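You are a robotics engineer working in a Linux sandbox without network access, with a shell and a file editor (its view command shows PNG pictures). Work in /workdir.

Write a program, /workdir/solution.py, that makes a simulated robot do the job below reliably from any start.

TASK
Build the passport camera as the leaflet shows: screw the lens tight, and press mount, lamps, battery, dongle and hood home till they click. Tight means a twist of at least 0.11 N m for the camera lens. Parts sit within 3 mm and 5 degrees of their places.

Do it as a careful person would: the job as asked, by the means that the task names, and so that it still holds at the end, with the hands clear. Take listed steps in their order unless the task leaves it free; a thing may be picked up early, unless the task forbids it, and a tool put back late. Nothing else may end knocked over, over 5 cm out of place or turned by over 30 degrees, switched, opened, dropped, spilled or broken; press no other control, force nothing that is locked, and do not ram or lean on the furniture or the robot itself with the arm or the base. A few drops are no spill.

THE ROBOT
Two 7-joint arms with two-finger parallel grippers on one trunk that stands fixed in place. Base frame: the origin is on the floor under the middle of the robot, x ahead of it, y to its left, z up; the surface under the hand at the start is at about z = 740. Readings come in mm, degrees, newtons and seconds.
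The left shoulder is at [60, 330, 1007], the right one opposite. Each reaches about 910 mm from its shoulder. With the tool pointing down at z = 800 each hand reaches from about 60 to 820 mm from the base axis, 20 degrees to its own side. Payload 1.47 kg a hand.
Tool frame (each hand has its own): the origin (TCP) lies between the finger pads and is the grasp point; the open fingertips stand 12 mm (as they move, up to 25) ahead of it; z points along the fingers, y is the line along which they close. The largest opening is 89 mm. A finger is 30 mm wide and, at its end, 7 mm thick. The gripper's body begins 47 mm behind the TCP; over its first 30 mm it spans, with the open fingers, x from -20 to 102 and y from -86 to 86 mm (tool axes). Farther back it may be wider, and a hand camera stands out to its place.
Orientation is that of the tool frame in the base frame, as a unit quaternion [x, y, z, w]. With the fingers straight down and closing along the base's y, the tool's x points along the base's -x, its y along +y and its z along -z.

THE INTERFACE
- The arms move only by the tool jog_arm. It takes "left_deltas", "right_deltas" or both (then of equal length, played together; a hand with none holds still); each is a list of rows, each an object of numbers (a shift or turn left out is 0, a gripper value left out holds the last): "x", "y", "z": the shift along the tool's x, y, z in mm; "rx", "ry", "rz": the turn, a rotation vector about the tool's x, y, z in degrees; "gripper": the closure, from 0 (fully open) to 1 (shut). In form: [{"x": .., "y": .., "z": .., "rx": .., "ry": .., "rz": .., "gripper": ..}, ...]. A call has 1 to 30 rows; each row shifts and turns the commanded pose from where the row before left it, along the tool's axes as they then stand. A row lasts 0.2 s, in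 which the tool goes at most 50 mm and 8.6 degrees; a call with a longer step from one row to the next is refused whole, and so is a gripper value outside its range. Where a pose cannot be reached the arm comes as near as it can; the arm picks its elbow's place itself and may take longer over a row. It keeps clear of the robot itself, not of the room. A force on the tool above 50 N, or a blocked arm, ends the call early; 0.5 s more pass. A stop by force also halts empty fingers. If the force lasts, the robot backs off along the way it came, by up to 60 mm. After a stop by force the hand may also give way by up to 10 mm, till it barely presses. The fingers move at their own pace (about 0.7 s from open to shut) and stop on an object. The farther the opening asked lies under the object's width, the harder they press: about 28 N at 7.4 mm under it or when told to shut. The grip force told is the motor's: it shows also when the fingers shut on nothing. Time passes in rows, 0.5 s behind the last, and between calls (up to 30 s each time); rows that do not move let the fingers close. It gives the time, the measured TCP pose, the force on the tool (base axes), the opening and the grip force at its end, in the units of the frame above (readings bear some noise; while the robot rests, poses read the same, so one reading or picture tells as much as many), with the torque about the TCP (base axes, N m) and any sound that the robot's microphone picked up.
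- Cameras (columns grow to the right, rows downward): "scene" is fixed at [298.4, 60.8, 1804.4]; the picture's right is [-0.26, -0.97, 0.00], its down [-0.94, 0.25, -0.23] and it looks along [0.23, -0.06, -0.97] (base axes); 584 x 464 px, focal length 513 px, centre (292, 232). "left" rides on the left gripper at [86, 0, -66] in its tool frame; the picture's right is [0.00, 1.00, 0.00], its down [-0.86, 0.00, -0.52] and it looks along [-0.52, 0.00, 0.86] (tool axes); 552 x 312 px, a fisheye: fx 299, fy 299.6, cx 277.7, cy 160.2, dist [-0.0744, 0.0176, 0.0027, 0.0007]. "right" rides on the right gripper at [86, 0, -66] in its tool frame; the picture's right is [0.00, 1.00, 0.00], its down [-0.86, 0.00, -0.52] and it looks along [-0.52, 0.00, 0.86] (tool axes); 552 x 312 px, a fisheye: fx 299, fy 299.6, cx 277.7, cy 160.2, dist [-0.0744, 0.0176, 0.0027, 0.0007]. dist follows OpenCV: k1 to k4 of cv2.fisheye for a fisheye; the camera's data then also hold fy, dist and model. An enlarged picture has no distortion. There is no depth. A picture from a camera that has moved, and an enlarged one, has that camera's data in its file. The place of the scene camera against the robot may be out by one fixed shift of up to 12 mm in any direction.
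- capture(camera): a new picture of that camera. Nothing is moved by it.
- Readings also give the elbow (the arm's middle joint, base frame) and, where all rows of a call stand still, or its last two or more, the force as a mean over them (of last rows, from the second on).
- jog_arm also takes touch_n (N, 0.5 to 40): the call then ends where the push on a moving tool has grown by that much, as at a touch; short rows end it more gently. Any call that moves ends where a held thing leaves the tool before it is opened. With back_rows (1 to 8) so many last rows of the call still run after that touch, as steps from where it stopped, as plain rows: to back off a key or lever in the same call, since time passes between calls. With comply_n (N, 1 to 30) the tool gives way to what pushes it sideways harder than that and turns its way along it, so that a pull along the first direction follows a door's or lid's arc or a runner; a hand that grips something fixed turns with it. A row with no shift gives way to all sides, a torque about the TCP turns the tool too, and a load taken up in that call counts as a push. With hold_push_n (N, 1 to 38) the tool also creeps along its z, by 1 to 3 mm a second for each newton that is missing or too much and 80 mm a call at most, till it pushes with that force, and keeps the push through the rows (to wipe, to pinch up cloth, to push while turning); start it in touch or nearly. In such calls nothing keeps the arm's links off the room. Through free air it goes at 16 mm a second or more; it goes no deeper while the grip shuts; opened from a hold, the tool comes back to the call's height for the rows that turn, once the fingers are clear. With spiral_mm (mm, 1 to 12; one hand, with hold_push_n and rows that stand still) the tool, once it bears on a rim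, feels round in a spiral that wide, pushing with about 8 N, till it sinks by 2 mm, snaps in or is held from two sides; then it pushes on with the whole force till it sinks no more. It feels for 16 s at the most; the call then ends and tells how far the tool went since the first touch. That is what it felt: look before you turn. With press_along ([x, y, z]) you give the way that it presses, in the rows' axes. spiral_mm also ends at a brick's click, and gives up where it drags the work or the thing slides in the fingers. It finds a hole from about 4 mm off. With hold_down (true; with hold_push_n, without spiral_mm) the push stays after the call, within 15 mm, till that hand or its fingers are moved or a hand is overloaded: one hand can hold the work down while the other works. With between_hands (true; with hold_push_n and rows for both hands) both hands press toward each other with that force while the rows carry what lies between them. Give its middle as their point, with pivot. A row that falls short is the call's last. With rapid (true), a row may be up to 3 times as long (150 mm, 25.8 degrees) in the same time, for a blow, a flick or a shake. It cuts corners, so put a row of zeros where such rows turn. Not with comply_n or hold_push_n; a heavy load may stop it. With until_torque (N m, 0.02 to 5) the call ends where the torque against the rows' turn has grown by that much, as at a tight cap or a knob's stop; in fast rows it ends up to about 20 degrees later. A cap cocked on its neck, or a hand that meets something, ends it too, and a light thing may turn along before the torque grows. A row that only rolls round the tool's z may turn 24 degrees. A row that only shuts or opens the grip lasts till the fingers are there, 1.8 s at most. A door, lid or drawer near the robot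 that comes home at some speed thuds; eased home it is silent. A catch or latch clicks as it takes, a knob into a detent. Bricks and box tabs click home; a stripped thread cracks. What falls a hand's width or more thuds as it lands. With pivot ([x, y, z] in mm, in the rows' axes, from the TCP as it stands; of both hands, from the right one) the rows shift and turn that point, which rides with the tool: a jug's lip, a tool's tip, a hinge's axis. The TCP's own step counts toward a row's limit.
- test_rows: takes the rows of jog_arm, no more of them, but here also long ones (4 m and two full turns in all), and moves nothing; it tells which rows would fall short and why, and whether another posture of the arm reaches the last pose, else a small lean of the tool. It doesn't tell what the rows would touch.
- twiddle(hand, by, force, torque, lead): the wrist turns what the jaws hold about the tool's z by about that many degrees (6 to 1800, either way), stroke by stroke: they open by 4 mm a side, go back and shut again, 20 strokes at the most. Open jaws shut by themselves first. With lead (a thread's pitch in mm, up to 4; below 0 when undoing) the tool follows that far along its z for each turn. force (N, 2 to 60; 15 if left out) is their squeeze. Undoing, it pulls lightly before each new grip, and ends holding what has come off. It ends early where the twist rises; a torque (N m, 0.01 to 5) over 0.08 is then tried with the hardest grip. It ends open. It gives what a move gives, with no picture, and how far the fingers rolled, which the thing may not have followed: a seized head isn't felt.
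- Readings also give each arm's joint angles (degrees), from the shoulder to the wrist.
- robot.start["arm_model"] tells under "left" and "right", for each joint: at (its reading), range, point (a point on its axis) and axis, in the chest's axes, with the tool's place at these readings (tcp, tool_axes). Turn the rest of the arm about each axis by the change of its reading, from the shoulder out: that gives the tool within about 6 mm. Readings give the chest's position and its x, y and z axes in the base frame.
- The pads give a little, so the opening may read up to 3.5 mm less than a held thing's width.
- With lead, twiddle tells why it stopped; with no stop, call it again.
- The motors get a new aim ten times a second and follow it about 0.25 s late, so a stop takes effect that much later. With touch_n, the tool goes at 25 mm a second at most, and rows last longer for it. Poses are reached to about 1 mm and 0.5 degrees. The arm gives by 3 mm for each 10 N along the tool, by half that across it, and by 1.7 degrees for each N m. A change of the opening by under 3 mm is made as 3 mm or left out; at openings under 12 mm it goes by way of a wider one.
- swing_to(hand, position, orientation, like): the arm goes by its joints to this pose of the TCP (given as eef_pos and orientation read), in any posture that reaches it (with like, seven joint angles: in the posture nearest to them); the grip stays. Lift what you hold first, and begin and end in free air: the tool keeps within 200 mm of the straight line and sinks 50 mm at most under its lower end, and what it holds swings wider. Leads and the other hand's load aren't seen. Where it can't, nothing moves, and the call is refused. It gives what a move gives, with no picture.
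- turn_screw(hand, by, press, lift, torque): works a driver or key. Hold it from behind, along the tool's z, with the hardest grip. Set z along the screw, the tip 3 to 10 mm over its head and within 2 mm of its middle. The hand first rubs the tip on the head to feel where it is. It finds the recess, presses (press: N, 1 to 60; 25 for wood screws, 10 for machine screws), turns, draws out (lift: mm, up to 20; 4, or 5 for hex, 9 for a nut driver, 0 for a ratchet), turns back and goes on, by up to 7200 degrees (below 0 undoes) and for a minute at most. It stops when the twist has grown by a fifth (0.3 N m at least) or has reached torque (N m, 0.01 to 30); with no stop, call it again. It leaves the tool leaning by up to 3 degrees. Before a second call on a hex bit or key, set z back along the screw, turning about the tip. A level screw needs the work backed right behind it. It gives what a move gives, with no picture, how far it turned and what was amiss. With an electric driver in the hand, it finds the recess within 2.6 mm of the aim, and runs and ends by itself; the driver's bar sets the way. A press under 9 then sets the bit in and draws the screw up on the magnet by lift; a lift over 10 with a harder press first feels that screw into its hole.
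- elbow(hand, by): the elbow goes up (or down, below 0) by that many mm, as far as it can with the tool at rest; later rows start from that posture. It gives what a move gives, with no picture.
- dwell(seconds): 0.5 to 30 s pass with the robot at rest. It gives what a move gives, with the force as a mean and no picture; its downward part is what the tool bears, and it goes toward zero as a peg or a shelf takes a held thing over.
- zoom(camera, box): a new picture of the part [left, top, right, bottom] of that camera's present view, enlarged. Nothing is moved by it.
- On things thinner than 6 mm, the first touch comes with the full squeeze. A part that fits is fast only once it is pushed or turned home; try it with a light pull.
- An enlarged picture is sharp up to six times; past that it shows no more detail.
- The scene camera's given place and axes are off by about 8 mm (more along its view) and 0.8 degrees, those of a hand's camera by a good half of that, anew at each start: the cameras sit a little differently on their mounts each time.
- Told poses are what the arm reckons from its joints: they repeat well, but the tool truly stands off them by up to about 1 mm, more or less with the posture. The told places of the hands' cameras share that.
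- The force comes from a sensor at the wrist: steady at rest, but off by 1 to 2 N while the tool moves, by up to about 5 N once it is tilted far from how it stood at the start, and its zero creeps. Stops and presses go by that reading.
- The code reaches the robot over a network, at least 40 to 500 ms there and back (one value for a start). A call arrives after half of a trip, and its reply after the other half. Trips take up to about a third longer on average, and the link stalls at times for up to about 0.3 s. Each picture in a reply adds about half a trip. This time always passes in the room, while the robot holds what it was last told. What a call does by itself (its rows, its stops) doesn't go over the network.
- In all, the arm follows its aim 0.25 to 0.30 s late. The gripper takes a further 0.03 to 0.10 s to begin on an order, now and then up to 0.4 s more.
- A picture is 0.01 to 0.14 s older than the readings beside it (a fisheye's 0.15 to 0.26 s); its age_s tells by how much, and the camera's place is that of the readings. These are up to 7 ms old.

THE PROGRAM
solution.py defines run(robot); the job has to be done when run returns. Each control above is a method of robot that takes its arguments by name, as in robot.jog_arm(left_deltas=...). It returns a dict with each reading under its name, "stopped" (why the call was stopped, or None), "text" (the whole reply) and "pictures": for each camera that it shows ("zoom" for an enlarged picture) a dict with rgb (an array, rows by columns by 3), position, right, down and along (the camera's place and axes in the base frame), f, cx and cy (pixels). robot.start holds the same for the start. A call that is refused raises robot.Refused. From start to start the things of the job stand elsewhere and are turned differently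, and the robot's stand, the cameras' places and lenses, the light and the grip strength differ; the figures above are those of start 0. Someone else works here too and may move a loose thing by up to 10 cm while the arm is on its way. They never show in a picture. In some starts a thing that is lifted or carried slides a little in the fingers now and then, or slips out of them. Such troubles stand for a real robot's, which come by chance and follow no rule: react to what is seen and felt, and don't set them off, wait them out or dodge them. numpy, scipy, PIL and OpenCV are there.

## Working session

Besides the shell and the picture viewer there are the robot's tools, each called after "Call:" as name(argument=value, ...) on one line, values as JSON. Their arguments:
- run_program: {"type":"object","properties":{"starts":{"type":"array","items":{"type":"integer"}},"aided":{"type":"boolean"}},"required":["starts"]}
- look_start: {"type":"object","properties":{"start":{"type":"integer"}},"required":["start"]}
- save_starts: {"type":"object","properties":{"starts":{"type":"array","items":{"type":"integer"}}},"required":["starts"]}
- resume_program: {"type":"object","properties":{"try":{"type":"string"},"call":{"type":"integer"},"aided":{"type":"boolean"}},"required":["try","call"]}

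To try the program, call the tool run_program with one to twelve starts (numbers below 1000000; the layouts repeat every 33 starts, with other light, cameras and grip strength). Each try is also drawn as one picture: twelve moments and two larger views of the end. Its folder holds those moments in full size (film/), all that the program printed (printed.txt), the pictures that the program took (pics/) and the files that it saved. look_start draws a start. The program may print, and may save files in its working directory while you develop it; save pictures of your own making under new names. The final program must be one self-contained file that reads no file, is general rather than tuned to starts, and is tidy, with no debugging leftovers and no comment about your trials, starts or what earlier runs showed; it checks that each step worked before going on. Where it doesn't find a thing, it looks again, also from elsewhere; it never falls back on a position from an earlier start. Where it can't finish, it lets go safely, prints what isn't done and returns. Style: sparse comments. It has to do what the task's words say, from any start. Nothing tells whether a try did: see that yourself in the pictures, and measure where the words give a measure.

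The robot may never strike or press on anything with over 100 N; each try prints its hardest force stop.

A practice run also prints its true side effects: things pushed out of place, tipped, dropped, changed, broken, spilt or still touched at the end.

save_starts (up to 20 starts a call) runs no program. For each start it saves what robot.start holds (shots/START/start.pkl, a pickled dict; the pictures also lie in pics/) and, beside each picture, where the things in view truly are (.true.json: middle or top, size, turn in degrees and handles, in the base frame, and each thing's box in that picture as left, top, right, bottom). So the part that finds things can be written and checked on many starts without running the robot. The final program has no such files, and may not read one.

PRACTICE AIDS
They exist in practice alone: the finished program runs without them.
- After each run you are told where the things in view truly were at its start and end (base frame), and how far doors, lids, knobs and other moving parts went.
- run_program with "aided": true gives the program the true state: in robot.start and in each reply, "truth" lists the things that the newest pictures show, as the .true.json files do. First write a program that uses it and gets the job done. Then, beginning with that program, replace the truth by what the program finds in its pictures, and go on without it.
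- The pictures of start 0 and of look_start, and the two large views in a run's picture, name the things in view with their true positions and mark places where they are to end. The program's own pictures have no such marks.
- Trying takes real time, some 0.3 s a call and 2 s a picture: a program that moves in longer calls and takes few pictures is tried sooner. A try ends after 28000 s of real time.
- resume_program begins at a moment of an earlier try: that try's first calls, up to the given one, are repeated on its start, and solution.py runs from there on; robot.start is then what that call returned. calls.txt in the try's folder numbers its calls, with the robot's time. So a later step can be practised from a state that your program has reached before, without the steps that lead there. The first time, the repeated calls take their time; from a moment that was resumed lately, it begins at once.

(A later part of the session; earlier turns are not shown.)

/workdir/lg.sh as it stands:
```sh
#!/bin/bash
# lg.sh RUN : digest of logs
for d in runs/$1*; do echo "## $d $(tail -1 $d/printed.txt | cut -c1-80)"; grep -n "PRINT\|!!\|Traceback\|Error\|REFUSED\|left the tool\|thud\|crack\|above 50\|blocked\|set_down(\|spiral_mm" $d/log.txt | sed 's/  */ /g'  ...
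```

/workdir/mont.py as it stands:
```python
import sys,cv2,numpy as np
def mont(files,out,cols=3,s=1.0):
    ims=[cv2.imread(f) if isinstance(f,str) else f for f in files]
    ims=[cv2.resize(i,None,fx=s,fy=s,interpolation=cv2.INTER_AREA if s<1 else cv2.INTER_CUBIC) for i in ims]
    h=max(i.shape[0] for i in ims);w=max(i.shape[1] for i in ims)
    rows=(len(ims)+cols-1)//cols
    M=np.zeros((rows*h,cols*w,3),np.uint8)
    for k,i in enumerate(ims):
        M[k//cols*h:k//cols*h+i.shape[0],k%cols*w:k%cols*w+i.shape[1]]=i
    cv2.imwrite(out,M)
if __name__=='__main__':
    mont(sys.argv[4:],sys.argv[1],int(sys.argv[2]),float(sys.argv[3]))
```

Call:
run_program(starts=[12,13,16,0], aided=true)

```text
start 12: the program ran to its end; ended at 824 s after 423 calls; force stops 0; side effects: none; picture: runs/022_start12/film.png
truly, at the start (base frame, mm): camera housing middle [692.0, -17.0, 760.0], turned 89.0 degrees; sensor board middle [673.0, 171.0, 756.0], turned -74.0 degrees; lens filter middle [557.0, 247.0, 745.0], turned 125.0 degrees; lens mount middle [761.0, 147.0, 747.0], turned 104.0 degrees; camera lens middle [749.0, 392.0, 762.0], turned -118.0 degrees; lens hood middle [493.0, 105.0, 752.0], turned 121.0 degrees; iris emitter middle [709.0, -329.0, 750.0], turned -95.0 degrees; flash pod middle [536.0, -107.0, 750.0], turned -73.0 degrees; flash pod middle [794.0, -420.0, 750.0], turned 166.0 degrees; flash pod middle [485.0, -74.0, 750.0], turned 10.0 degrees; iris emitter middle [635.0, -331.0, 750.0], turned 179.0 degrees; flash pod middle [794.0, -167.0, 750.0], turned -127.0 degrees; flash pod middle [497.0, -326.0, 750.0], turned -119.0 degrees; flash pod middle [585.0, -297.0, 750.0], turned -84.0 degrees; camera battery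 middle [520.0, 8.0, 751.0], turned -37.0 degrees; signing dongle middle [717.0, -213.0, 746.0], turned 8.0 degrees
truly, at the end (base frame, mm): camera housing middle [692.0, -18.0, 760.0], turned 89.0 degrees; sensor board middle [691.0, -48.0, 772.0], turned -91.0 degrees; lens filter middle [691.0, -48.0, 783.0], turned 109.0 degrees; lens mount middle [692.0, -48.0, 777.0], turned 89.0 degrees; camera lens middle [749.0, 392.0, 762.0], turned -118.0 degrees; lens hood middle [493.0, 105.0, 752.0], turned 121.0 degrees; iris emitter middle [702.0, -373.0, 751.0], turned 73.0 degrees; flash pod middle [536.0, -107.0, 750.0], turned -73.0 degrees; flash pod middle [735.0, -6.0, 777.0], turned -155.0 degrees; flash pod middle [485.0, -74.0, 750.0], turned 10.0 degrees; iris emitter middle [693.0, 12.0, 777.0], turned -151.0 degrees; flash pod middle [752.0, -49.0, 777.0], turned -112.0 degrees; flash pod middle [497.0, -326.0, 750.0], turned -119.0 degrees; flash pod middle [733.0, -91.0, 777.0], turned -84.0 degrees; camera battery middle [520.0, 8.0, 751.0], turned -37.0 degrees; signing dongle middle [717.0, -213.0, 746.0], turned 8.0 degrees
[41] Looking again: DROP board
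[90] Looking again: DROP mount
[133] Looking again: DROP filter
[183] Looking again: DROP pod
[275] Looking again: DROP emitter
[311] Looking again: the emitter is not where it was
[328] Looking again: the emitter is not where it was
[350] Looking again: the emitter is not where it was
[368] Looking again: the emitter is not where it was
[386] Looking again: the emitter is not where it was
[403] Looking again: the emitter is not where it was
[421] Looking again: the emitter is not where it was
[423] Not done: fit the pod, fit the pod, fit the pod, fit the emitter, fit the battery, fit the dongle, fit the lens, fit the hood
calls 423 time 824.1

start 13: the program ran to its end; ended at 1232 s after 597 calls; force stops 0; side effects: none; picture: runs/022_start13/film.png
truly, at the start (base frame, mm): camera housing middle [653.0, 141.0, 760.0], turned -77.0 degrees; sensor board middle [540.0, 337.0, 756.0], turned -74.0 degrees; lens filter middle [675.0, 412.0, 745.0], turned -98.0 degrees; lens mount middle [500.0, 218.0, 747.0], turned -7.0 degrees; camera lens middle [433.0, 403.0, 762.0], turned 123.0 degrees; lens hood middle [835.0, 443.0, 752.0], turned 142.0 degrees; iris emitter middle [513.0, 111.0, 750.0], turned 74.0 degrees; flash pod middle [564.0, -17.0, 750.0], turned -61.0 degrees; flash pod middle [624.0, -125.0, 750.0], turned -125.0 degrees; flash pod middle [819.0, -224.0, 750.0], turned 163.0 degrees; iris emitter middle [735.0, -88.0, 750.0], turned 23.0 degrees; flash pod middle [455.0, 41.0, 750.0], turned 152.0 degrees; flash pod middle [455.0, 163.0, 750.0], turned -7.0 degrees; flash pod middle [669.0, -262.0, 750.0], turned 64.0 degrees; camera battery middle [486.0, -64.0, 751.0], turned 6.0 degrees; signing dongle middle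 [505.0, -291.0, 746.0], turned 91.0 degrees
truly, at the end (base frame, mm): camera housing middle [653.0, 141.0, 760.0], turned -77.0 degrees; lens filter middle [646.0, 171.0, 783.0], turned 165.0 degrees; lens mount middle [646.0, 170.0, 777.0], turned -77.0 degrees; camera lens middle [433.0, 403.0, 762.0], turned 123.0 degrees; lens hood middle [835.0, 443.0, 752.0], turned 142.0 degrees; iris emitter middle [513.0, 111.0, 750.0], turned 74.0 degrees; flash pod middle [564.0, -17.0, 750.0], turned -61.0 degrees; flash pod middle [697.0, 138.0, 777.0], turned -114.0 degrees; flash pod middle [705.0, 184.0, 777.0], turned -167.0 degrees; iris emitter middle [735.0, -88.0, 750.0], turned 23.0 degrees; flash pod middle [455.0, 41.0, 750.0], turned 152.0 degrees; flash pod middle [455.0, 163.0, 750.0], turned -7.0 degrees; flash pod middle [761.0, -295.0, 749.0], turned -179.0 degrees; camera battery middle [471.0, -28.0, 751.0], turned 6.0 degrees; signing dongle middle [505.0, -291.0, 746.0], turned 91.0 degrees; board rest middle [531.0, 379.0, 745.0], turned -71.0 degrees
[41] Looking again: DROP board
[65] Looking again: the part slipped out of the fingers
[91] Looking again: there was no room to take the board
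[114] Looking again: there was no room to take the board
[137] Looking again: there was no room to take the board
[186] Looking again: DROP mount
[207] Looking again: there was no room to take the mount
[230] Looking again: there was no room to take the mount
[283] Looking again: DROP filter
[305] Looking again: there was no room to take the filter
[385] Looking again: DROP pod
[408] Looking again: there was no room to take the pod
[450] Looking again: there was no room to take the pod
[475] Looking again: there was no room to take the pod
[499] Looking again: there was no room to take the pod
[522] Looking again: there was no room to take the pod
[547] Looking again: there was no room to take the pod
[572] Looking again: there was no room to take the pod
[594] Looking again: there was no room to take the pod
[597] Not done: fit the emitter, fit the pod, fit the emitter, fit the pod, fit the pod, fit the pod, fit the battery, fit the dongle, fit the lens, fit the hood
calls 597 time 1232.0

start 16: the program ran to its end; ended at 1285 s after 641 calls; force stops 0; side effects: none; picture: runs/022_start16/film.png
truly, at the start (base frame, mm): camera housing middle [634.0, -90.0, 760.0], turned -90.0 degrees; sensor board middle [521.0, 77.0, 756.0], turned -116.0 degrees; lens filter middle [677.0, 205.0, 745.0], turned -47.0 degrees; lens mount middle [696.0, 95.0, 747.0], turned -172.0 degrees; camera lens middle [432.0, 261.0, 762.0], turned 92.0 degrees; lens hood middle [774.0, 239.0, 752.0], turned 19.0 degrees; iris emitter middle [533.0, -434.0, 750.0], turned 103.0 degrees; flash pod middle [608.0, -539.0, 750.0], turned 4.0 degrees; flash pod middle [740.0, -196.0, 750.0], turned 160.0 degrees; flash pod middle [740.0, -251.0, 750.0], turned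 -164.0 degrees; iris emitter middle [735.0, -488.0, 750.0], turned 65.0 degrees; flash pod middle [515.0, -104.0, 750.0], turned -114.0 degrees; flash pod middle [804.0, -377.0, 750.0], turned 58.0 degrees; flash pod middle [627.0, -403.0, 750.0], turned 128.0 degrees; camera battery middle [470.0, -192.0, 751.0], turned 127.0 degrees; signing dongle middle [566.0, -333.0, 746.0], turned -87.0 degrees
truly, at the end (base frame, mm): camera housing middle [634.0, -90.0, 760.0], turned -90.0 degrees; sensor board middle [634.0, -60.0, 772.0], turned -90.0 degrees; lens filter middle [634.0, -60.0, 783.0], turned -78.0 degrees; lens mount middle [634.0, -60.0, 777.0], turned 90.0 degrees; camera lens middle [432.0, 261.0, 762.0], turned 92.0 degrees; lens hood middle [774.0, 239.0, 752.0], turned 19.0 degrees; iris emitter middle [634.0, -120.0, 777.0], turned 119.0 degrees; flash pod middle [608.0, -539.0, 750.0], turned 4.0 degrees; flash pod middle [400.0, -319.0, 750.0], turned 168.0 degrees; flash pod middle [676.0, -102.0, 777.0], turned -165.0 degrees; iris emitter middle [651.0, -286.0, 751.0], turned -108.0 degrees; flash pod middle [515.0, -104.0, 750.0], turned -114.0 degrees; flash pod middle [694.0, -60.0, 777.0], turned 73.0 degrees; flash pod middle [676.0, -18.0, 777.0], turned 158.0 degrees; camera battery middle [433.0, -178.0, 751.0], turned 127.0 degrees; signing dongle middle [566.0, -333.0, 746.0], turned -87.0 degrees
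[41] Looking again: DROP board
[64] Looking again: the part slipped out of the fingers
[115] Looking again: DROP mount
[139] Looking again: the mount is not where it was
[180] Looking again: there was no room to take the filter
[205] Looking again: DROP filter
[222] Looking again: the filter is not where it was
[303] Looking again: DROP pod
[329] Looking again: swing_to was refused: it found no way there; nothing moved
[410] Looking again: DROP emitter
[432] Looking again: there was no room to take the emitter
[455] Looking again: there was no room to take the emitter
[477] Looking again: there was no room to take the emitter
[497] Looking again: the emitter is not where it was
[535] Looking again: the emitter is not where it was
[553] Looking again: the emitter is not where it was
[571] Looking again: the emitter is not where it was
[589] Looking again: the emitter is not where it was
[604] Looking again: no emitter is in sight
[621] Looking again: the emitter is not where it was
[639] Looking again: the emitter is not where it was
[641] Not done: fit the emitter, fit the pod, fit the pod, fit the pod, fit the battery, fit the dongle, fit the lens, fit the hood
calls 641 time 1284.7

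start 0: the program ran to its end; ended at 1067 s after 445 calls; force stops 0; side effects: none; picture: runs/022_start0/film.png
truly, at the start (base frame, mm): camera housing middle [619.0, 20.0, 760.0], turned -93.0 degrees; sensor board middle [661.0, 229.0, 756.0], turned -90.0 degrees; lens filter middle [764.0, 160.0, 745.0], turned -23.0 degrees; lens mount middle [802.0, 279.0, 747.0], turned -115.0 degrees; camera lens middle [488.0, 400.0, 762.0], turned -179.0 degrees; lens hood middle [684.0, 438.0, 752.0], turned -8.0 degrees; iris emitter middle [633.0, -265.0, 750.0], turned -179.0 degrees; flash pod middle [605.0, -322.0, 750.0], turned 2.0 degrees; flash pod middle [497.0, -65.0, 750.0], turned -152.0 degrees; flash pod middle [431.0, -70.0, 750.0], turned -15.0 degrees; iris emitter middle [615.0, -196.0, 750.0], turned 93.0 degrees; flash pod middle [495.0, 22.0, 750.0], turned -169.0 degrees; flash pod middle [487.0, -286.0, 750.0], turned -30.0 degrees; flash pod middle [504.0, -226.0, 750.0], turned -75.0 degrees; camera battery middle [685.0, -156.0, 751.0], turned -24.0 degrees; signing dongle middle [424.0, -147.0, 746.0], turned -130.0 degrees
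truly, at the end (base frame, mm): camera housing middle [619.0, 20.0, 760.0], turned -93.0 degrees; sensor board middle [621.0, 50.0, 772.0], turned -93.0 degrees; lens filter middle [621.0, 51.0, 783.0], turned -10.0 degrees; lens mount middle [621.0, 50.0, 777.0], turned -93.0 degrees; camera lens middle [488.0, 400.0, 762.0], turned -179.0 degrees; lens hood middle [684.0, 438.0, 752.0], turned -8.0 degrees; iris emitter middle [633.0, -265.0, 750.0], turned -179.0 degrees; flash pod middle [682.0, 46.0, 779.0], turned 44.0 degrees; flash pod middle [497.0, -65.0, 750.0], turned -152.0 degrees; flash pod middle [431.0, -70.0, 750.0], turned -15.0 degrees; iris emitter middle [615.0, -196.0, 750.0], turned 93.0 degrees; flash pod middle [495.0, 22.0, 750.0], turned -169.0 degrees; flash pod middle [487.0, -286.0, 750.0], turned -30.0 degrees; flash pod middle [641.0, -6.0, 776.0], turned 45.0 degrees; camera battery middle [685.0, -156.0, 751.0], turned -24.0 degrees; signing dongle middle [424.0, -147.0, 746.0], turned -130.0 degrees
[41] Looking again: DROP board
[88] Looking again: DROP mount
[111] Looking again: the fingers missed the mount
[153] Looking again: DROP filter
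[202] Looking again: DROP pod
[225] Looking again: there was no room to take the pod
[300] Looking again: DROP pod
[323] Looking again: there was no room to take the pod
[346] Looking again: there was no room to take the pod
[375] Looking again: there was no room to take the pod
[398] Looking again: there was no room to take the pod
[420] Looking again: there was no room to take the pod
[443] Looking again: there was no room to take the pod
[445] Not done: fit the emitter, fit the pod, fit the pod, fit the emitter, fit the pod, fit the pod, fit the pod, fit the battery, fit the dongle, fit the lens, fit the hood, click the pod home
calls 445 time 1066.5
```

```bash
cd /workdir && ./lg.sh 022 200 40
```

```text
## runs/022_start0 calls 445 time 1066.5
61: !! MOVED sensor board [661.0, 229.0, 756.0] yaw-90.0 -> [646.0, 164.0, 746.0] yaw-93.0 tilt0
65: !! DROPPED board TRUE [646.0, 164.0, 746.0] yaw-93.0 tilt0 z[740.0, 751.0] row 7 housing <620.7,21.7,740.0 yaw-93.2 z1.000>
67: PRINT Looking again: DROP board
153: !! MOVED lens mount [802.0, 280.0, 747.0] yaw-115.0 -> [778.0, 252.0, 747.0] yaw-129.0 tilt0
157: !! DROPPED mount TRUE [778.0, 252.0, 747.0] yaw-129.0 tilt0 z[740.0, 754.0] row 6 housing <620.1,21.1,740.0 yaw-93.4 z1.000>
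159: PRINT Looking again: DROP mount
202: !! MOVED lens mount [778.0, 252.0, 747.0] yaw-129.0 -> [743.0, 325.0, 747.0] yaw-131.0 tilt0
207: PRINT Looking again: the fingers missed the mount
286: !! MOVED lens filter [764.0, 160.0, 745.0] yaw-23.0 -> [733.0, 149.0, 745.0] yaw-37.0 tilt0
290: !! DROPPED filter TRUE [733.0, 149.0, 745.0] yaw-37.0 tilt0 z[740.0, 750.0] row 6 housing <620.0,21.1,740.0 yaw-93.4 z1.000>
292: PRINT Looking again: DROP filter
381: !! MOVED flash pod [605.0, -321.0, 750.0] yaw2.0 -> [614.0, -350.0, 750.0] yaw19.0 tilt90
385: !! DROPPED pod TRUE [614.0, -350.0, 750.0] yaw19.0 tilt90 z[738.0, 761.0] row 3 housing <620.0,20.9,740.0 yaw-93.4 z1.000>
387: PRINT Looking again: DROP pod
433: !! MOVED flash pod [614.0, -350.0, 749.0] yaw19.0 -> [603.0, -349.0, 750.0] yaw11.0 tilt90
437: PRINT Looking again: there was no room to take the pod
514: #270 617s R jog_arm 5r hold_push_n=35 => <687.5,51.9,816.1 y30 p16> w0.0 F[-0.5, 0.2, 3.2] 5 : the arm was blocked
516: #272 622s R jog_arm 5r hold_push_n=38 => <687.5,51.3,816.2 y30 p18> w0.0 F[-0.9, 0.3, 3.5] 5 : the arm was blocked
532: #285 646s R jog_arm 5r hold_push_n=35 => <688.5,50.0,816.2 y30 p16> w0.0 F[-1.2, -1.3, 4.6] 5 : the arm was blocked
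534: #287 650s R jog_arm 5r hold_push_n=38 => <687.8,48.9,816.3 y30 p18> w0.0 F[-1.6, -0.9, 5.0] 5 : the arm was blocked
556: !! MOVED flash pod [682.0, 46.0, 779.0] yaw45.0 -> [638.0, 11.0, 776.0] yaw4.0 tilt90
560: !! DROPPED pod TRUE [682.0, 46.0, 779.0] yaw45.0 tilt95 z[766.0, 792.0] row 12 housing <618.7,21.1,740.0 yaw-93.6 z1.000>
562: PRINT Looking again: DROP pod
613: PRINT Looking again: there was no room to take the pod
659: !! MOVED flash pod [638.0, 12.0, 775.0] yaw-3.0 -> [626.0, 14.0, 775.0] yaw-4.0 tilt90
663: PRINT Looking again: there was no room to take the pod
718: !! MOVED flash pod [627.0, 14.0, 775.0] yaw-4.0 -> [637.0, 11.0, 775.0] yaw-7.0 tilt90
722: PRINT Looking again: there was no room to take the pod
772: PRINT Looking again: there was no room to take the pod
821: PRINT Looking again: there was no room to take the pod
867: !! MOVED flash pod [637.0, 13.0, 775.0] yaw-3.0 -> [641.0, -6.0, 776.0] yaw45.0 tilt0
871: PRINT Looking again: there was no room to take the pod
877: PRINT Not done: fit the emitter, fit the pod, fit the pod, fit the emitter, fit the pod, fit the pod, fit the pod, fit the battery, fit the dongle, fit the lens, fit the hood, click the pod home
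## runs/022_start12 calls 423 time 824.1
60: !! MOVED sensor board [673.0, 172.0, 756.0] yaw-74.0 -> [683.0, 58.0, 779.0] yaw-87.0 tilt0
64: !! DROPPED board TRUE [683.0, 58.0, 779.0] yaw-87.0 tilt0 z[773.0, 784.0] row 7 housing <693.0,-16.1,740.0 yaw88.7 z1.000>
66: PRINT Looking again: DROP board
152: !! MOVED lens mount [761.0, 145.0, 747.0] yaw103.0 -> [756.0, 143.0, 747.0] yaw102.0 tilt0
156: !! DROPPED mount TRUE [756.0, 143.0, 747.0] yaw102.0 tilt0 z[740.0, 754.0] row 5 housing <692.7,-17.7,740.0 yaw88.7 z1.000>
158: PRINT Looking again: DROP mount
235: !! MOVED lens filter [557.0, 246.0, 745.0] yaw125.0 -> [564.0, 257.0, 745.0] yaw123.0 tilt0
239: !! DROPPED filter TRUE [564.0, 257.0, 745.0] yaw123.0 tilt0 z[740.0, 750.0] row 3 housing <691.4,-18.0,740.0 yaw88.6 z1.000>
241: PRINT Looking again: DROP filter
332: !! MOVED flash pod [794.0, -167.0, 750.0] yaw-127.0 -> [772.0, -210.0, 750.0] yaw-170.0 tilt0
336: !! DROPPED pod TRUE [794.0, -167.0, 750.0] yaw-127.0 tilt0 z[740.0, 761.0] row 11 housing <692.1,-17.8,740.0 yaw88.6 z1.000>
338: PRINT Looking again: DROP pod
504: !! MOVED iris emitter [709.0, -329.0, 750.0] yaw-95.0 -> [702.0, -373.0, 751.0] yaw73.0 tilt142
508: !! DROPPED emitter TRUE [635.0, -331.0, 750.0] yaw179.0 tilt0 z[740.0, 761.0] row 4 housing <692.6,-17.2,740.0 yaw88.7 z1.000>
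510: PRINT Looking again: DROP emitter
582: PRINT Looking again: the emitter is not where it was
618: PRINT Looking again: the emitter is not where it was
660: PRINT Looking again: the emitter is not where it was
698: PRINT Looking again: the emitter is not where it was
736: PRINT Looking again: the emitter is not where it was
772: PRINT Looking again: the emitter is not where it was
810: PRINT Looking again: the emitter is not where it was
816: PRINT Not done: fit the pod, fit the pod, fit the pod, fit the emitter, fit the battery, fit the dongle, fit the lens, fit the hood
## runs/022_start13 calls 597 time 1232.0
61: !! MOVED sensor board [541.0, 337.0, 756.0] yaw-74.0 -> [563.0, 289.0, 751.0] yaw-94.0 tilt10
65: !! DROPPED board TRUE [563.0, 289.0, 751.0] yaw-94.0 tilt10 z[740.0, 763.0] row 6 housing <654.2,141.5,740.0 yaw-76.8 z1.000>
67: PRINT Looking again: DROP board
117: !! MOVED sensor board [564.0, 290.0, 752.0] yaw-93.0 -> [656.0, 178.0, 779.0] yaw-72.0 tilt18
118: #65 115s L jog_arm 12r => <647.4,171.0,812.5 y-77 p3> w43.5 F[0.0, -0.5, -0.1] 12 : the held thing left the tool
120: PRINT Looking again: the part slipped out of the fingers
173: !! MOVED sensor board [656.0, 178.0, 779.0] yaw-72.0 -> [652.0, 175.0, 782.0] yaw-75.0 tilt24
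177: PRINT Looking again: there was no room to take the board
225: !! MOVED sensor board [655.0, 178.0, 779.0] yaw-78.0 -> [648.0, 167.0, 780.0] yaw-99.0 tilt19
229: PRINT Looking again: there was no room to take the board
277: !! MOVED sensor board [647.0, 167.0, 780.0] yaw-100.0 -> [654.0, 177.0, 772.0] yaw-99.0 tilt0
281: PRINT Looking again: there was no room to take the board
374: !! MOVED lens mount [500.0, 219.0, 747.0] yaw-8.0 -> [540.0, 204.0, 764.0] yaw-23.0 tilt30
378: !! DROPPED mount TRUE [540.0, 204.0, 764.0] yaw-23.0 tilt30 z[740.0, 788.0] row 8 housing <653.2,140.8,740.0 yaw-76.8 z1.000>
380: PRINT Looking again: DROP mount
422: !! MOVED lens mount [540.0, 204.0, 764.0] yaw-22.0 -> [533.0, 205.0, 762.0] yaw-19.0 tilt26
426: PRINT Looking again: there was no room to take the mount
474: !! MOVED lens mount [533.0, 205.0, 762.0] yaw-19.0 -> [523.0, 207.0, 747.0] yaw-6.0 tilt0
478: PRINT Looking again: there was no room to take the mount
571: !! MOVED lens filter [675.0, 411.0, 745.0] yaw-98.0 -> [618.0, 425.0, 745.0] yaw-165.0 tilt180
575: !! DROPPED filter TRUE [618.0, 425.0, 745.0] yaw-165.0 tilt180 z[740.0, 750.0] row 9 housing <653.5,140.8,740.0 yaw-76.8 z1.000>
577: PRINT Looking again: DROP filter
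623: !! MOVED camera battery [486.0, -64.0, 751.0] yaw6.0 -> [472.0, -28.0, 751.0] yaw6.0 tilt0
627: PRINT Looking again: there was no room to take the filter
769: !! MOVED flash pod [669.0, -262.0, 750.0] yaw64.0 -> [704.0, -264.0, 751.0] yaw-111.0 tilt142
773: !! DROPPED pod TRUE [624.0, -125.0, 750.0] yaw-125.0 tilt0 z[740.0, 761.0] row 7 housing <653.5,140.6,740.0 yaw-76.8 z1.000>
775: PRINT Looking again: DROP pod
826: PRINT Looking again: there was no room to take the pod
911: !! MOVED flash pod [703.0, -265.0, 751.0] yaw-110.0 -> [735.0, -296.0, 750.0] yaw4.0 tilt90
915: PRINT Looking again: there was no room to take the pod
964: !! MOVED flash pod [734.0, -296.0, 749.0] yaw4.0 -> [754.0, -295.0, 749.0] yaw-176.0 tilt90
968: PRINT Looking again: there was no room to take the pod
1016: !! MOVED flash pod [753.0, -295.0, 749.0] yaw-176.0 -> [763.0, -295.0, 749.0] yaw-177.0 tilt90
1020: PRINT Looking again: there was no room to take the pod
1067: !! MOVED flash pod [763.0, -295.0, 749.0] yaw-177.0 -> [777.0, -295.0, 749.0] yaw-178.0 tilt90
1071: PRINT Looking again: there was no room to take the pod
1121: !! MOVED flash pod [777.0, -295.0, 749.0] yaw-180.0 -> [787.0, -294.0, 749.0] yaw1.0 tilt90
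1125: PRINT Looking again: there was no room to take the pod
1177: !! MOVED flash pod [787.0, -294.0, 749.0] yaw1.0 -> [744.0, -295.0, 750.0] yaw1.0 tilt90
1181: PRINT Looking again: there was no room to take the pod
## runs/022_start16 calls 641 time 1284.7
62: !! MOVED sensor board [521.0, 77.0, 756.0] yaw-117.0 -> [510.0, 81.0, 756.0] yaw-111.0 tilt0
66: !! DROPPED board TRUE [510.0, 81.0, 756.0] yaw-111.0 tilt0 z[750.0, 761.0] row 3 housing <635.9,-90.2,740.0 yaw-89.7 z1.000>
68: PRINT Looking again: DROP board
115: !! MOVED sensor board [510.0, 81.0, 756.0] yaw-111.0 -> [606.0, -38.0, 785.0] yaw-90.0 tilt14
116: #64 108s R jog_arm 13r => <632.4,-57.4,815.2 y90 p0> w44.4 F[-0.5, 0.2, 1.3] 12 : the held thing left the tool
118: PRINT Looking again: the part slipped out of the fingers
186: !! MOVED sensor board [634.0, -60.0, 778.0] yaw-90.0 -> [634.0, -60.0, 772.0] yaw-90.0 tilt0
216: !! MOVED lens mount [696.0, 95.0, 747.0] yaw-172.0 -> [681.0, 56.0, 759.0] yaw166.0 tilt30
220: !! DROPPED mount TRUE [681.0, 56.0, 759.0] yaw166.0 tilt30 z[740.0, 778.0] row 9 housing <635.1,-90.7,740.0 yaw-90.1 z1.000>
222: PRINT Looking again: DROP mount
263: !! MOVED lens mount [681.0, 56.0, 759.0] yaw166.0 -> [733.0, 122.0, 747.0] yaw177.0 tilt0
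277: PRINT Looking again: the mount is not where it was
357: !! MOVED camera battery [470.0, -193.0, 751.0] yaw127.0 -> [433.0, -178.0, 751.0] yaw127.0 tilt0
361: PRINT Looking again: there was no room to take the filter
408: !! MOVED lens filter [676.0, 205.0, 745.0] yaw-47.0 -> [662.0, 113.0, 745.0] yaw-61.0 tilt0
412: !! DROPPED filter TRUE [662.0, 113.0, 745.0] yaw-61.0 tilt0 z[740.0, 750.0] row 7 housing <636.0,-90.1,740.0 yaw-89.7 z1.000>
414: PRINT Looking again: DROP filter
454: PRINT Looking again: the filter is not where it was
602: !! MOVED flash pod [740.0, -196.0, 750.0] yaw160.0 -> [772.0, -165.0, 750.0] yaw167.0 tilt0
606: !! DROPPED pod TRUE [694.0, -60.0, 777.0] yaw73.0 tilt0 z[766.0, 787.0] row 6 housing <634.9,-90.5,740.0 yaw-89.9 z1.000>
608: PRINT Looking again: DROP pod
661: set_down( R <400.0,-40.0,740.0 yaw30.0 z1.000>)
663: #329 swing_to position=(520.00 -280.00 1000.00) REFUSED
665: PRINT Looking again: swing_to was refused: it found no way there; nothing moved
668: set_down( R <400.0,-320.0,740.0 yaw0.2 z1.000>)
808: !! MOVED iris emitter [533.0, -434.0, 750.0] yaw103.0 -> [664.0, -293.0, 750.0] yaw-130.0 tilt90
812: !! DROPPED emitter TRUE [664.0, -293.0, 750.0] yaw-130.0 tilt90 z[738.0, 761.0] row 12 housing <634.9,-90.5,740.0 yaw-90.0 z1.000>
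814: PRINT Looking again: DROP emitter
863: PRINT Looking again: there was no room to take the emitter
910: !! MOVED iris emitter [665.0, -294.0, 749.0] yaw-127.0 -> [662.0, -290.0, 750.0] yaw-122.0 tilt90
914: PRINT Looking again: there was no room to take the emitter
960: !! MOVED iris emitter [662.0, -290.0, 749.0] yaw-122.0 -> [651.0, -286.0, 751.0] yaw-108.0 tilt142
964: PRINT Looking again: there was no room to take the emitter
1006: PRINT Looking again: the emitter is not where it was
1085: PRINT Looking again: the emitter is not where it was
1127: PRINT Looking again: the emitter is not where it was
1169: PRINT Looking again: the emitter is not where it was
1209: PRINT Looking again: the emitter is not where it was
1242: PRINT Looking again: no emitter is in sight
1283: PRINT Looking again: the emitter is not where it was
```

```bash
cd /workdir && sed -n 386,440p runs/022_start0/log.txt | cut -c1-260; cat rp.py
```

```text
  SETBACK in insert: DROP pod
 PRINT Looking again: DROP pod
 empty_hands()
  #203 457s R jog_arm 5r => <618.5,-252.7,855.8 y6 p14> w27.6 F[-0.3, -0.2, 0.6] 
 prepare()
 survey()
  park( R)
   #204 462s R jog_arm 20r => <331.2,-531.3,959.6 y-30 p-0> w27.6 F[-0.4, -0.2, 0.5] 
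  #205 467s L jog_arm 20r g89 => <404.8,159.6,1080.2 y-0 p31> w88.8 F[0.4, 0.9, -0.4] 
  #206 468s L jog_arm 2r g89 => <404.8,159.9,1080.3 y-0 p31> w88.8 F[0.2, 0.8, -0.5] 
  #207 468s L capture  =>  
  #208 472s L jog_arm 8r g89 => <555.0,220.7,1080.5 y-0 p31> w88.8 F[0.2, 1.0, -0.6] 
  #209 472s L capture  =>  
  #210 475s L jog_arm 8r g89 => <695.4,160.0,1079.4 y0 p36> w88.8 F[0.1, 0.8, -1.0] 
  #211 475s L capture  =>  
  park( L)
   #212 481s L jog_arm 24r => <329.3,530.2,960.0 y30 p-0> w88.8 F[0.6, 0.2, 0.3] 
  #213 486s R jog_arm 20r g89 => <404.5,-160.2,1079.8 y0 p31> w88.8 F[-0.2, -0.3, 0.8] 
  #214 487s R jog_arm 2r g89 => <405.5,-160.9,1079.7 y0 p31> w88.8 F[-0.4, -0.3, 0.7] 
  #215 487s R capture  =>  
  #216 490s R jog_arm 8r g89 => <555.3,-220.4,1080.0 y0 p31> w88.8 F[-0.3, -0.3, 0.9] 
  #217 490s R capture  =>  
  #218 493s R jog_arm 8r g89 => <694.9,-159.3,1079.6 y0 p36> w88.8 F[-0.3, -0.3, 0.6] 
  #219 493s R capture  =>  
  fit housing moved [-0.4  2.4 -0. ] turn [ 0.   0.  -1.3] share 0.84
  fit housing moved [ 0.4  1.9 -0. ] turn [ 0.   0.  -1.3] share 0.92
  fit housing moved [ 0.7  1.7 -0. ] turn [ 0.   0.  -1.2] share 0.99
  fit housing moved [-1.  2. -0.] turn [-0.   0.  -1.1] share 0.90
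  fit housing moved [-1.4  1.8 -0. ] turn [-0.  -0.  -1.2] share 0.95
  fit housing moved [-0.4  1.5 -0. ] turn [0. 0. 0.] share 0.85
  fit housing moved [ 0.4  1.  -0. ] turn [0. 0. 0.] share 0.92
  fit housing moved [0.6 1.  0. ] turn [ 0. -0.  0.] share 0.99
  fit housing moved [-0.8  1.2 -0. ] turn [-0.  0.  0.] share 0.90
  fit housing moved [-1.4  0.9 -0. ] turn [-0.   0.   0.1] share 0.94
  -> None housing <620.6,21.9,740.0 yaw-93.4 z1.000> loose hoo(684,439):0.73 don(417,-141):0.69 emi(612,-195):0.66 emi(630,-264):0.65 bat(685,-154):0.51 pod(505,-226):0.71 pod(433,-67):0.70 pod(499,-62):0.67 pod(496,20):0.66 pod(485,-286):0.66 pod(616,-353):0.
 ==== INSTALL pod [-30.  60.  26.] after call 219
 take( pod<615.7,-362.5,749.5 yaw180.0 z0.000> (-30.00 60.00 26))
   choose -> (None True) 
  #220 506s R jog_arm 18r g40 => <615.9,-352.2,838.6 y-15 p0> w40.5 F[-0.5, -0.5, 0.7] 
  examine( R pod<615.7,-362.5,749.5 yaw180.0 z0.000>)
   #221 506s R zoom  box=(203 81 341 219) =>  
   -> None pod<611.4,-340.3,749.5 yaw19.4 z-0.000>TRUE [614.0, -350.0, 750.0] yaw19.0 tilt90 z[738.0, 761.0]
   choose -> (None True) 
   choose -> (None True) 
  drag( pod<611.4,-340.3,749.5 yaw19.4 z-0.000>)
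   #222 511s R jog_arm 6r g0 => <614.5,-349.9,799.0 y-15 p0> w0.0 F[-0.6, -0.4, 0.7] 
   #223 514s R jog_arm 20r touch_n=4.00 => <615.9,-349.5,783.3 y-15 p0> w0.0 F[-0.5, -0.6, 1.3] 11 : TOUCH
   !! MOVED flash pod [614.0, -350.0, 749.0] yaw19.0 -> [603.0, -349.0, 750.0] yaw11.0 tilt90
   #224 517s R jog_arm 12r hold_push_n=4 => <578.0,-334.7,782.9 y-15 p0> w0.0 F[-0.6, -0.3, 0.5] 
   #225 519s R jog_arm 5r => <577.6,-334.9,818.1 y-15 p0> w0.0 F[-0.7, -0.2, 0.4] 
  SETBACK in take: there was no room to take the pod
 PRINT Looking again: there was no room to take the pod
 empty_hands()
  #226 521s R jog_arm 5r => <578.4,-334.3,843.1 y-15 p0> w0.0 F[-0.7, -0.4, 0.5] 
 prepare()
# offline replay helpers
import os,sys,glob,pickle
src=open('core.py').read()+open('dev.py').read().replace("open('log.txt', 'w')","sys.stdout").replace("open('recs.pkl', 'wb')","open(os.devnull,'wb')")
exec(compile(src,'all','exec'),globals())
from mont import mont
def recs(run,name=None):
    d=sorted(glob.glob(f'runs/{run}*'))[0]
    if not os.path.exists(d+'/recs.pkl'): return [r for r in pickle.load(open(d+'/log.pkl','rb'))['recs'] if name in(None,r['name'])]
    f=open(d+'/recs.pkl','rb');out=[]
    while 1:
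        try: r=pickle.load(f)
        except Exception: return out
        if name in(None,r['name']): out.append(r)
def show(v,items=(),s=1):
    im=np.clip(v.shot['rgb'][...,::-1],0,255).astype(np.uint8);im=cv2.resize(im,None,fx=s,fy=s,interpolation=cv2.INTER_CUBIC).copy()
    for P in items:
        for u in (v.project(P)+.5)*s-.5: cv2.circle(im,(int(u[0]*8),int(u[1]*8)),8,(255,0,255),-1,cv2.LINE_AA,3)
    return im
def edges_of(v,kind,pose,**k): return pose(outline(v,SHAPES[kind],pose,**k)[0])
```

```bash
cd /workdir && sed -n 440,556p runs/022_start0/log.txt | cut -c1-230
```

```text
 prepare()
 survey()
  #227 525s L jog_arm 16r g89 => <354.8,290.2,1080.4 y0 p31> w88.8 F[0.1, 0.9, -0.8] 
  #228 527s L jog_arm 2r g89 => <354.9,290.4,1080.5 y0 p31> w88.8 F[0.1, 0.8, -0.9] 
  #229 527s L capture  =>  
  #230 530s L jog_arm 8r g89 => <505.0,350.2,1080.9 y0 p31> w88.8 F[0.0, 1.0, -0.8] 
  #231 530s L capture  =>  
  #232 533s L jog_arm 8r g89 => <645.0,290.1,1080.8 y0 p36> w88.8 F[0.0, 1.1, -0.8] 
  #233 533s L capture  =>  
  #234 538s R jog_arm 19r g89 => <355.1,-289.8,1080.0 y-0 p31> w88.8 F[0.0, -0.3, 0.7] 
  #235 539s R jog_arm 2r g89 => <355.4,-289.8,1080.3 y-0 p31> w88.8 F[-0.2, -0.3, 0.9] 
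  #236 539s R capture  =>  
  #237 542s R jog_arm 8r g89 => <505.7,-349.6,1079.9 y-0 p31> w88.8 F[-0.5, -0.2, 0.9] 
  #238 542s R capture  =>  
  #239 546s R jog_arm 8r g89 => <645.3,-288.6,1080.1 y0 p36> w88.8 F[-0.3, -0.2, 0.9] 
  #240 546s R capture  =>  
  fit housing moved [ 2.9 -0.6  0. ] turn [ 0.   0.  -0.5] share 0.76
  fit housing moved [ 3.7 -0.6  0. ] turn [ 0.   0.  -1.1] share 0.82
  fit housing moved [ 4.  -2.3  0. ] turn [ 0.   0.  -1.1] share 0.95
  fit housing moved [ 1.4 -1.7 -0. ] turn [-0.  -0.  -0.8] share 0.82
  fit housing moved [ 2.  -1.2 -0. ] turn [-0.  -0.  -0.9] share 0.83
  fit housing moved [ 2.8 -2.  -0. ] turn [-0.  0. -1.] share 0.86
  fit housing moved [-0.2  0.3 -0. ] turn [ 0.  -0.  -0.3] share 0.82
  fit housing moved [-0.6 -0.4 -0. ] turn [0. 0. 0.] share 0.85
  fit housing moved [-0.2 -0.4 -0. ] turn [0. 0. 0.] share 0.92
  fit housing moved [-1.8  0.1 -0. ] turn [-0.  -0.  -0.2] share 0.88
  fit housing moved [-2.1  0.4 -0. ] turn [-0.   0.   0.1] share 0.88
  fit housing moved [-1.4  0.1 -0. ] turn [-0.   0.   0.1] share 0.86
  -> None housing <620.0,21.7,740.0 yaw-93.1 z1.000> loose hoo(685,439):0.79 emi(630,-265):0.65 emi(613,-193):0.60 don(417,-141):0.59 bat(488,402):0.46 pod(487,-284):0.82 pod(604,-347):0.71 pod(504,-222):0.68 pod(497,-63):0.66 pod
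 ==== INSTALL pod [-30.  60.  26.] after call 240
 take( pod<604.0,-337.2,749.5 yaw0.0 z0.000> (-30.00 60.00 26))
   choose -> (None True) 
  #241 555s R jog_arm 18r g40 => <604.0,-346.8,839.4 y0 p-0> w40.5 F[-0.7, -0.4, 0.5] 
  examine( R pod<604.0,-337.2,749.5 yaw0.0 z0.000>)
   #242 555s R zoom  box=(203 80 340 217) =>  
   -> None pod<603.9,-349.6,740.0 yaw0.0 z1.000>TRUE [603.0, -349.0, 750.0] yaw11.0 tilt90 z[736.0, 763.0]
   choose -> (Plan(2.9 r <603.6,-349.6,776.1 y0 p14> w18.9 o33 -> <681.6,48.4,766.0 yaw30.0 z1.000>) True) 
  #243 558s R jog_arm 6r g33 => <603.8,-349.7,826.4 y0 p14> w33.3 F[-0.7, -0.3, 0.8] 
  #244 562s R jog_arm 14r touch_n=5 => <604.0,-349.6,777.0 y0 p14> w33.3 F[-0.6, -0.3, 0.8] 
  #245 563s R jog_arm 1r g11 => <604.0,-349.6,777.1 y0 p14> w21.6 F[-0.7, -0.3, 0.8] 
  -> (Plan(2.9 r <603.6,-349.6,776.1 y0 p14> w18.9 o33 -> <681.6,48.4,766.0 yaw30.0 z1.000>) True) 
 insert( R <681.6,48.4,766.0 yaw30.0 z1.000> (-30.00 60.00 26))
  #246 568s R jog_arm 19r => <681.2,48.6,829.3 y30 p15> w21.6 F[-0.3, -0.3, 0.9] 
  sight( R (-30.00 60.00 26))
   #247 568s R zoom  box=(145 87 396 312) =>  
   fit pod moved [0.1 0.2 0.1] turn [-0.  0.  0.] share 0.28
   fit pod moved [-0.   0.2  0.1] turn [-0.  0. -0.] share 0.28
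   fit pod moved [-0.1  0.2 -0.1] turn [-0.1  0.2 -0. ] share 0.25
   fit housing moved [-1.  -0.6 -0.2] turn [-0.   0.  -0.5] share 0.85
   -> <680.8,47.3,765.8 yaw29.8 z1.000> hold <-9.1,-0.1,35.9 y-0 p14> at <681.5,48.6,792.3 yaw29.9 z1.000> TRUE [681.0, 47.0, 802.0] yaw37.0 tilt90 z[788.0, 815.0] housing <619.0,21.0,740.0 yaw-93.6 z1.000> TRUE [619.0, 20.0, 760.
  #248 570s R jog_arm 2r => <681.1,47.7,816.2 y30 p14> w21.6 F[-0.3, -0.3, 0.7] 
  #249 573s R jog_arm 12r touch_n=4.00 => <682.4,46.3,806.7 y30 p14> w20.7 F[1.6, -0.4, 1.7] 11 : TOUCH
  #250 575s R jog_arm 5r hold_push_n=5 => <682.1,46.2,806.9 y30 p14> w20.7 F[2.5, -1.5, 4.2] 
  #251 577s R jog_arm 5r hold_push_n=4 => <682.2,46.3,806.8 y30 p14> w20.7 F[1.6, -1.5, 3.6] 
  #252 584s R jog_arm 30r hold_push_n=4 => <682.6,46.4,806.4 y30 p15> w20.7 F[3.8, 0.0, 2.8] 
  #253 586s R jog_arm 5r hold_push_n=8 => <682.8,46.4,806.3 y30 p15> w20.7 F[-0.1, -1.7, 7.8] 
  #254 588s R jog_arm 5r hold_push_n=14 => <682.7,46.4,806.3 y30 p15> w20.7 F[-1.1, -2.4, 14.2] 
  #255 590s R jog_arm 5r hold_push_n=20 => <682.8,46.7,805.5 y30 p16> w20.7 F[0.7, -0.9, 19.3] 
  #256 592s R jog_arm 5r hold_push_n=2 => <682.9,46.7,805.6 y30 p14> w20.7 F[2.1, -0.3, 3.2] 
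 #257 593s R jog_arm 1r g28 => <681.6,45.9,803.5 y30 p14> w27.6 F[-0.2, -0.2, 0.8] 
 #258 595s R jog_arm 5r => <682.1,45.9,829.6 y30 p14> w27.6 F[-0.3, -0.2, 0.5] 
 press( pod (-30.00 60.00 26))
  #259 596s R jog_arm 2r => <682.3,45.9,839.4 y30 p15> w27.6 F[-0.3, -0.1, 0.8] 
  #260 598s R jog_arm 3r g0 => <687.7,51.4,838.3 y30 p14> w0.0 F[0.1, -0.2, 0.9] 
  #261 598s R zoom  box=(123 58 419 312) =>  
  fit housing moved [-0.4  0.  -0.4] turn [-0.   0.  -0.1] share 0.91
  #262 600s R jog_arm 2r => <688.0,51.6,825.7 y30 p14> w0.0 F[-0.3, -0.2, 0.8] 
  #263 603s R jog_arm 12r touch_n=4.00 => <688.2,51.7,816.0 y30 p14> w0.0 F[-0.1, -0.1, 1.0] 10 : TOUCH
  #264 605s R jog_arm 5r hold_push_n=5 => <687.8,52.1,815.7 y30 p14> w0.0 F[-0.5, 0.5, 5.2] 
  #265 607s R jog_arm 5r hold_push_n=10 => <687.7,52.0,815.7 y30 p14> w0.0 F[-1.0, 0.0, 10.1] 
  #266 609s R jog_arm 5r hold_push_n=18 => <687.5,51.9,815.7 y30 p15> w0.0 F[-0.5, 0.2, 17.6] 
  #267 611s R jog_arm 5r hold_push_n=24 => <687.4,51.8,815.7 y30 p15> w0.0 F[-2.6, -1.1, 24.9] 
  #268 613s R jog_arm 5r hold_push_n=28 => <687.3,51.8,815.6 y30 p15> w0.0 F[-4.1, -2.8, 30.3] 
  #269 615s R jog_arm 5r hold_push_n=32 => <687.2,51.8,815.6 y30 p16> w0.0 F[-2.7, -1.5, 33.8] 
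  #270 617s R jog_arm 5r hold_push_n=35 => <687.5,51.9,816.1 y30 p16> w0.0 F[-0.5, 0.2, 3.2]  5 : the arm was blocked
  #271 619s R jog_arm 5r hold_push_n=38 => <687.7,51.3,815.8 y30 p17> w0.0 F[-5.3, -3.6, 31.7] 
  #272 622s R jog_arm 5r hold_push_n=38 => <687.5,51.3,816.2 y30 p18> w0.0 F[-0.9, 0.3, 3.5]  5 : the arm was blocked
  #273 623s R jog_arm 5r hold_push_n=2 => <687.8,51.0,816.2 y30 p18> w0.0 F[0.1, -0.2, 1.5] 
  #274 625s R jog_arm 5r => <688.0,52.3,841.8 y30 p18> w0.0 F[-0.2, -0.2, 0.8] 
  -> 2.25 
 press( pod (-30.00 60.00 26))
  #275 627s R jog_arm 3r g0 => <687.9,51.2,838.4 y30 p14> w0.0 F[-0.1, -0.1, 0.7] 
  #276 627s R zoom  box=(123 59 418 312) =>  
  fit housing moved [ 0.   0.1 -0.2] turn [-0.  0.  0.] share 0.94
  #277 629s R jog_arm 2r => <688.1,51.5,825.6 y30 p14> w0.0 F[-0.4, -0.1, 0.7] 
  #278 632s R jog_arm 12r touch_n=4.00 => <688.4,51.5,815.8 y30 p14> w0.0 F[-0.4, -0.3, 1.9]  10 : TOUCH
  #279 634s R jog_arm 5r hold_push_n=5 => <688.4,51.0,815.8 y30 p14> w0.0 F[-0.5, -1.0, 5.3] 
  #280 636s R jog_arm 5r hold_push_n=10 => <687.7,50.6,815.7 y30 p15> w0.0 F[-0.5, -0.4, 10.0] 
  #281 638s R jog_arm 5r hold_push_n=18 => <688.1,50.8,815.7 y30 p15> w0.0 F[-2.0, -1.5, 18.1] 
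  #282 640s R jog_arm 5r hold_push_n=24 => <688.0,50.7,815.6 y30 p15> w0.0 F[-3.8, -2.9, 25.3] 
  #283 641s R jog_arm 5r hold_push_n=28 => <687.8,50.6,815.6 y30 p16> w0.0 F[-2.6, -1.7, 29.9] 
  #284 643s R jog_arm 5r hold_push_n=32 => <687.7,50.5,815.6 y30 p16> w0.0 F[-2.7, -2.0, 33.7] 
  #285 646s R jog_arm 5r hold_push_n=35 => <688.5,50.0,816.2 y30 p16> w0.0 F[-1.2, -1.3, 4.6]  5 : the arm was blocked
  #286 648s R jog_arm 5r hold_push_n=38 => <687.8,49.6,815.9 y30 p17> w0.0 F[-6.6, -5.5, 32.7] 
  #287 650s R jog_arm 5r hold_push_n=38 => <687.8,48.9,816.3 y30 p18> w0.0 F[-1.6, -0.9, 5.0]  5 : the arm was blocked
  #288 652s R jog_arm 5r hold_push_n=2 => <688.2,49.4,817.3 y30 p18> w0.0 F[-0.3, -0.2, 1.0] 
  #289 658s R jog_arm 27r touch_n=40 => <688.9,49.8,816.4 y30 p20> w0.0 F[-0.5, 0.0, 3.4]  23 : TOUCH
  #290 660s R jog_arm 5r hold_push_n=2 => <689.1,49.7,816.4 y30 p20> w0.0 F[0.0, -0.5, 1.6] 
  #291 661s R jog_arm 5r => <688.5,50.5,841.4 y30 p20> w0.0 F[-0.3, -0.4, 0.9] 
  -> 2.45 
 ==== DONE pod TRUE [682.0, 46.0, 779.0] yaw45.0 tilt95 z[766.0, 792.0] want [680.4  47.3 766. ] TRUE [619.0, 20.0, 760.0] yaw-93.0 tilt0 z[740.0, 781.0]
 ==== INSTALL pod [-72.  42.  26.] after call 291
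 take( pod<503.6,-211.6,749.5 yaw0.0 z0.000> (-72.43 42.43 26))
   choose -> (None True) 
  #292 666s R jog_arm 14r g40 => <503.8,-221.9,839.0 y15 p0> w39.9 F[-0.6, -0.4, 0.7] 
  examine( R pod<503.6,-211.6,749.5 yaw0.0 z0.000>)
   #293 666s R zoom  box=(203 81 340 218) =>  
   -> None pod<503.5,-225.5,740.1 yaw0.0 z1.000>TRUE [504.0, -226.0, 750.0] yaw-75.0 tilt0 z[740.0, 761.0]
   choose -> (Plan(3.2 r <503.2,-225.6,776.2 y15 p14> w18.9 o33 -> <665.5,90.8,766.0 yaw30.0 z1.000>) True) 
  #294 669s R jog_arm 6r g33 => <503.2,-225.6,826.1 y15 p14> w32.7 F[-0.5, -0.5, 0.9] 
  #295 673s R jog_arm 14r touch_n=5 => <504.0,-225.2,777.0 y15 p14> w32.7 F[-0.6, -0.3, 0.8] 
  #296 675s R jog_arm 1r g11 => <503.9,-225.3,777.2 y15 p14> w18.9 F[-0.7, -0.3, 0.8] 
  -> (Plan(3.2 r <503.2,-225.6,776.2 y15 p14> w18.9 o33 -> <665.5,90.8,766.0 yaw30.0 z1.000>) True) 
 insert( R <665.5,90.8,766.0 yaw30.0 z1.000> (-72.43 42.43 26))
  park( L)
   #297 680s L jog_arm 20r => <328.5,529.4,959.9 y30 p0> w88.8 F[0.1, 0.3, 0.1] 
  !! MOVED flash pod [682.0, 46.0, 779.0] yaw45.0 -> [638.0, 11.0, 776.0] yaw4.0 tilt90
```

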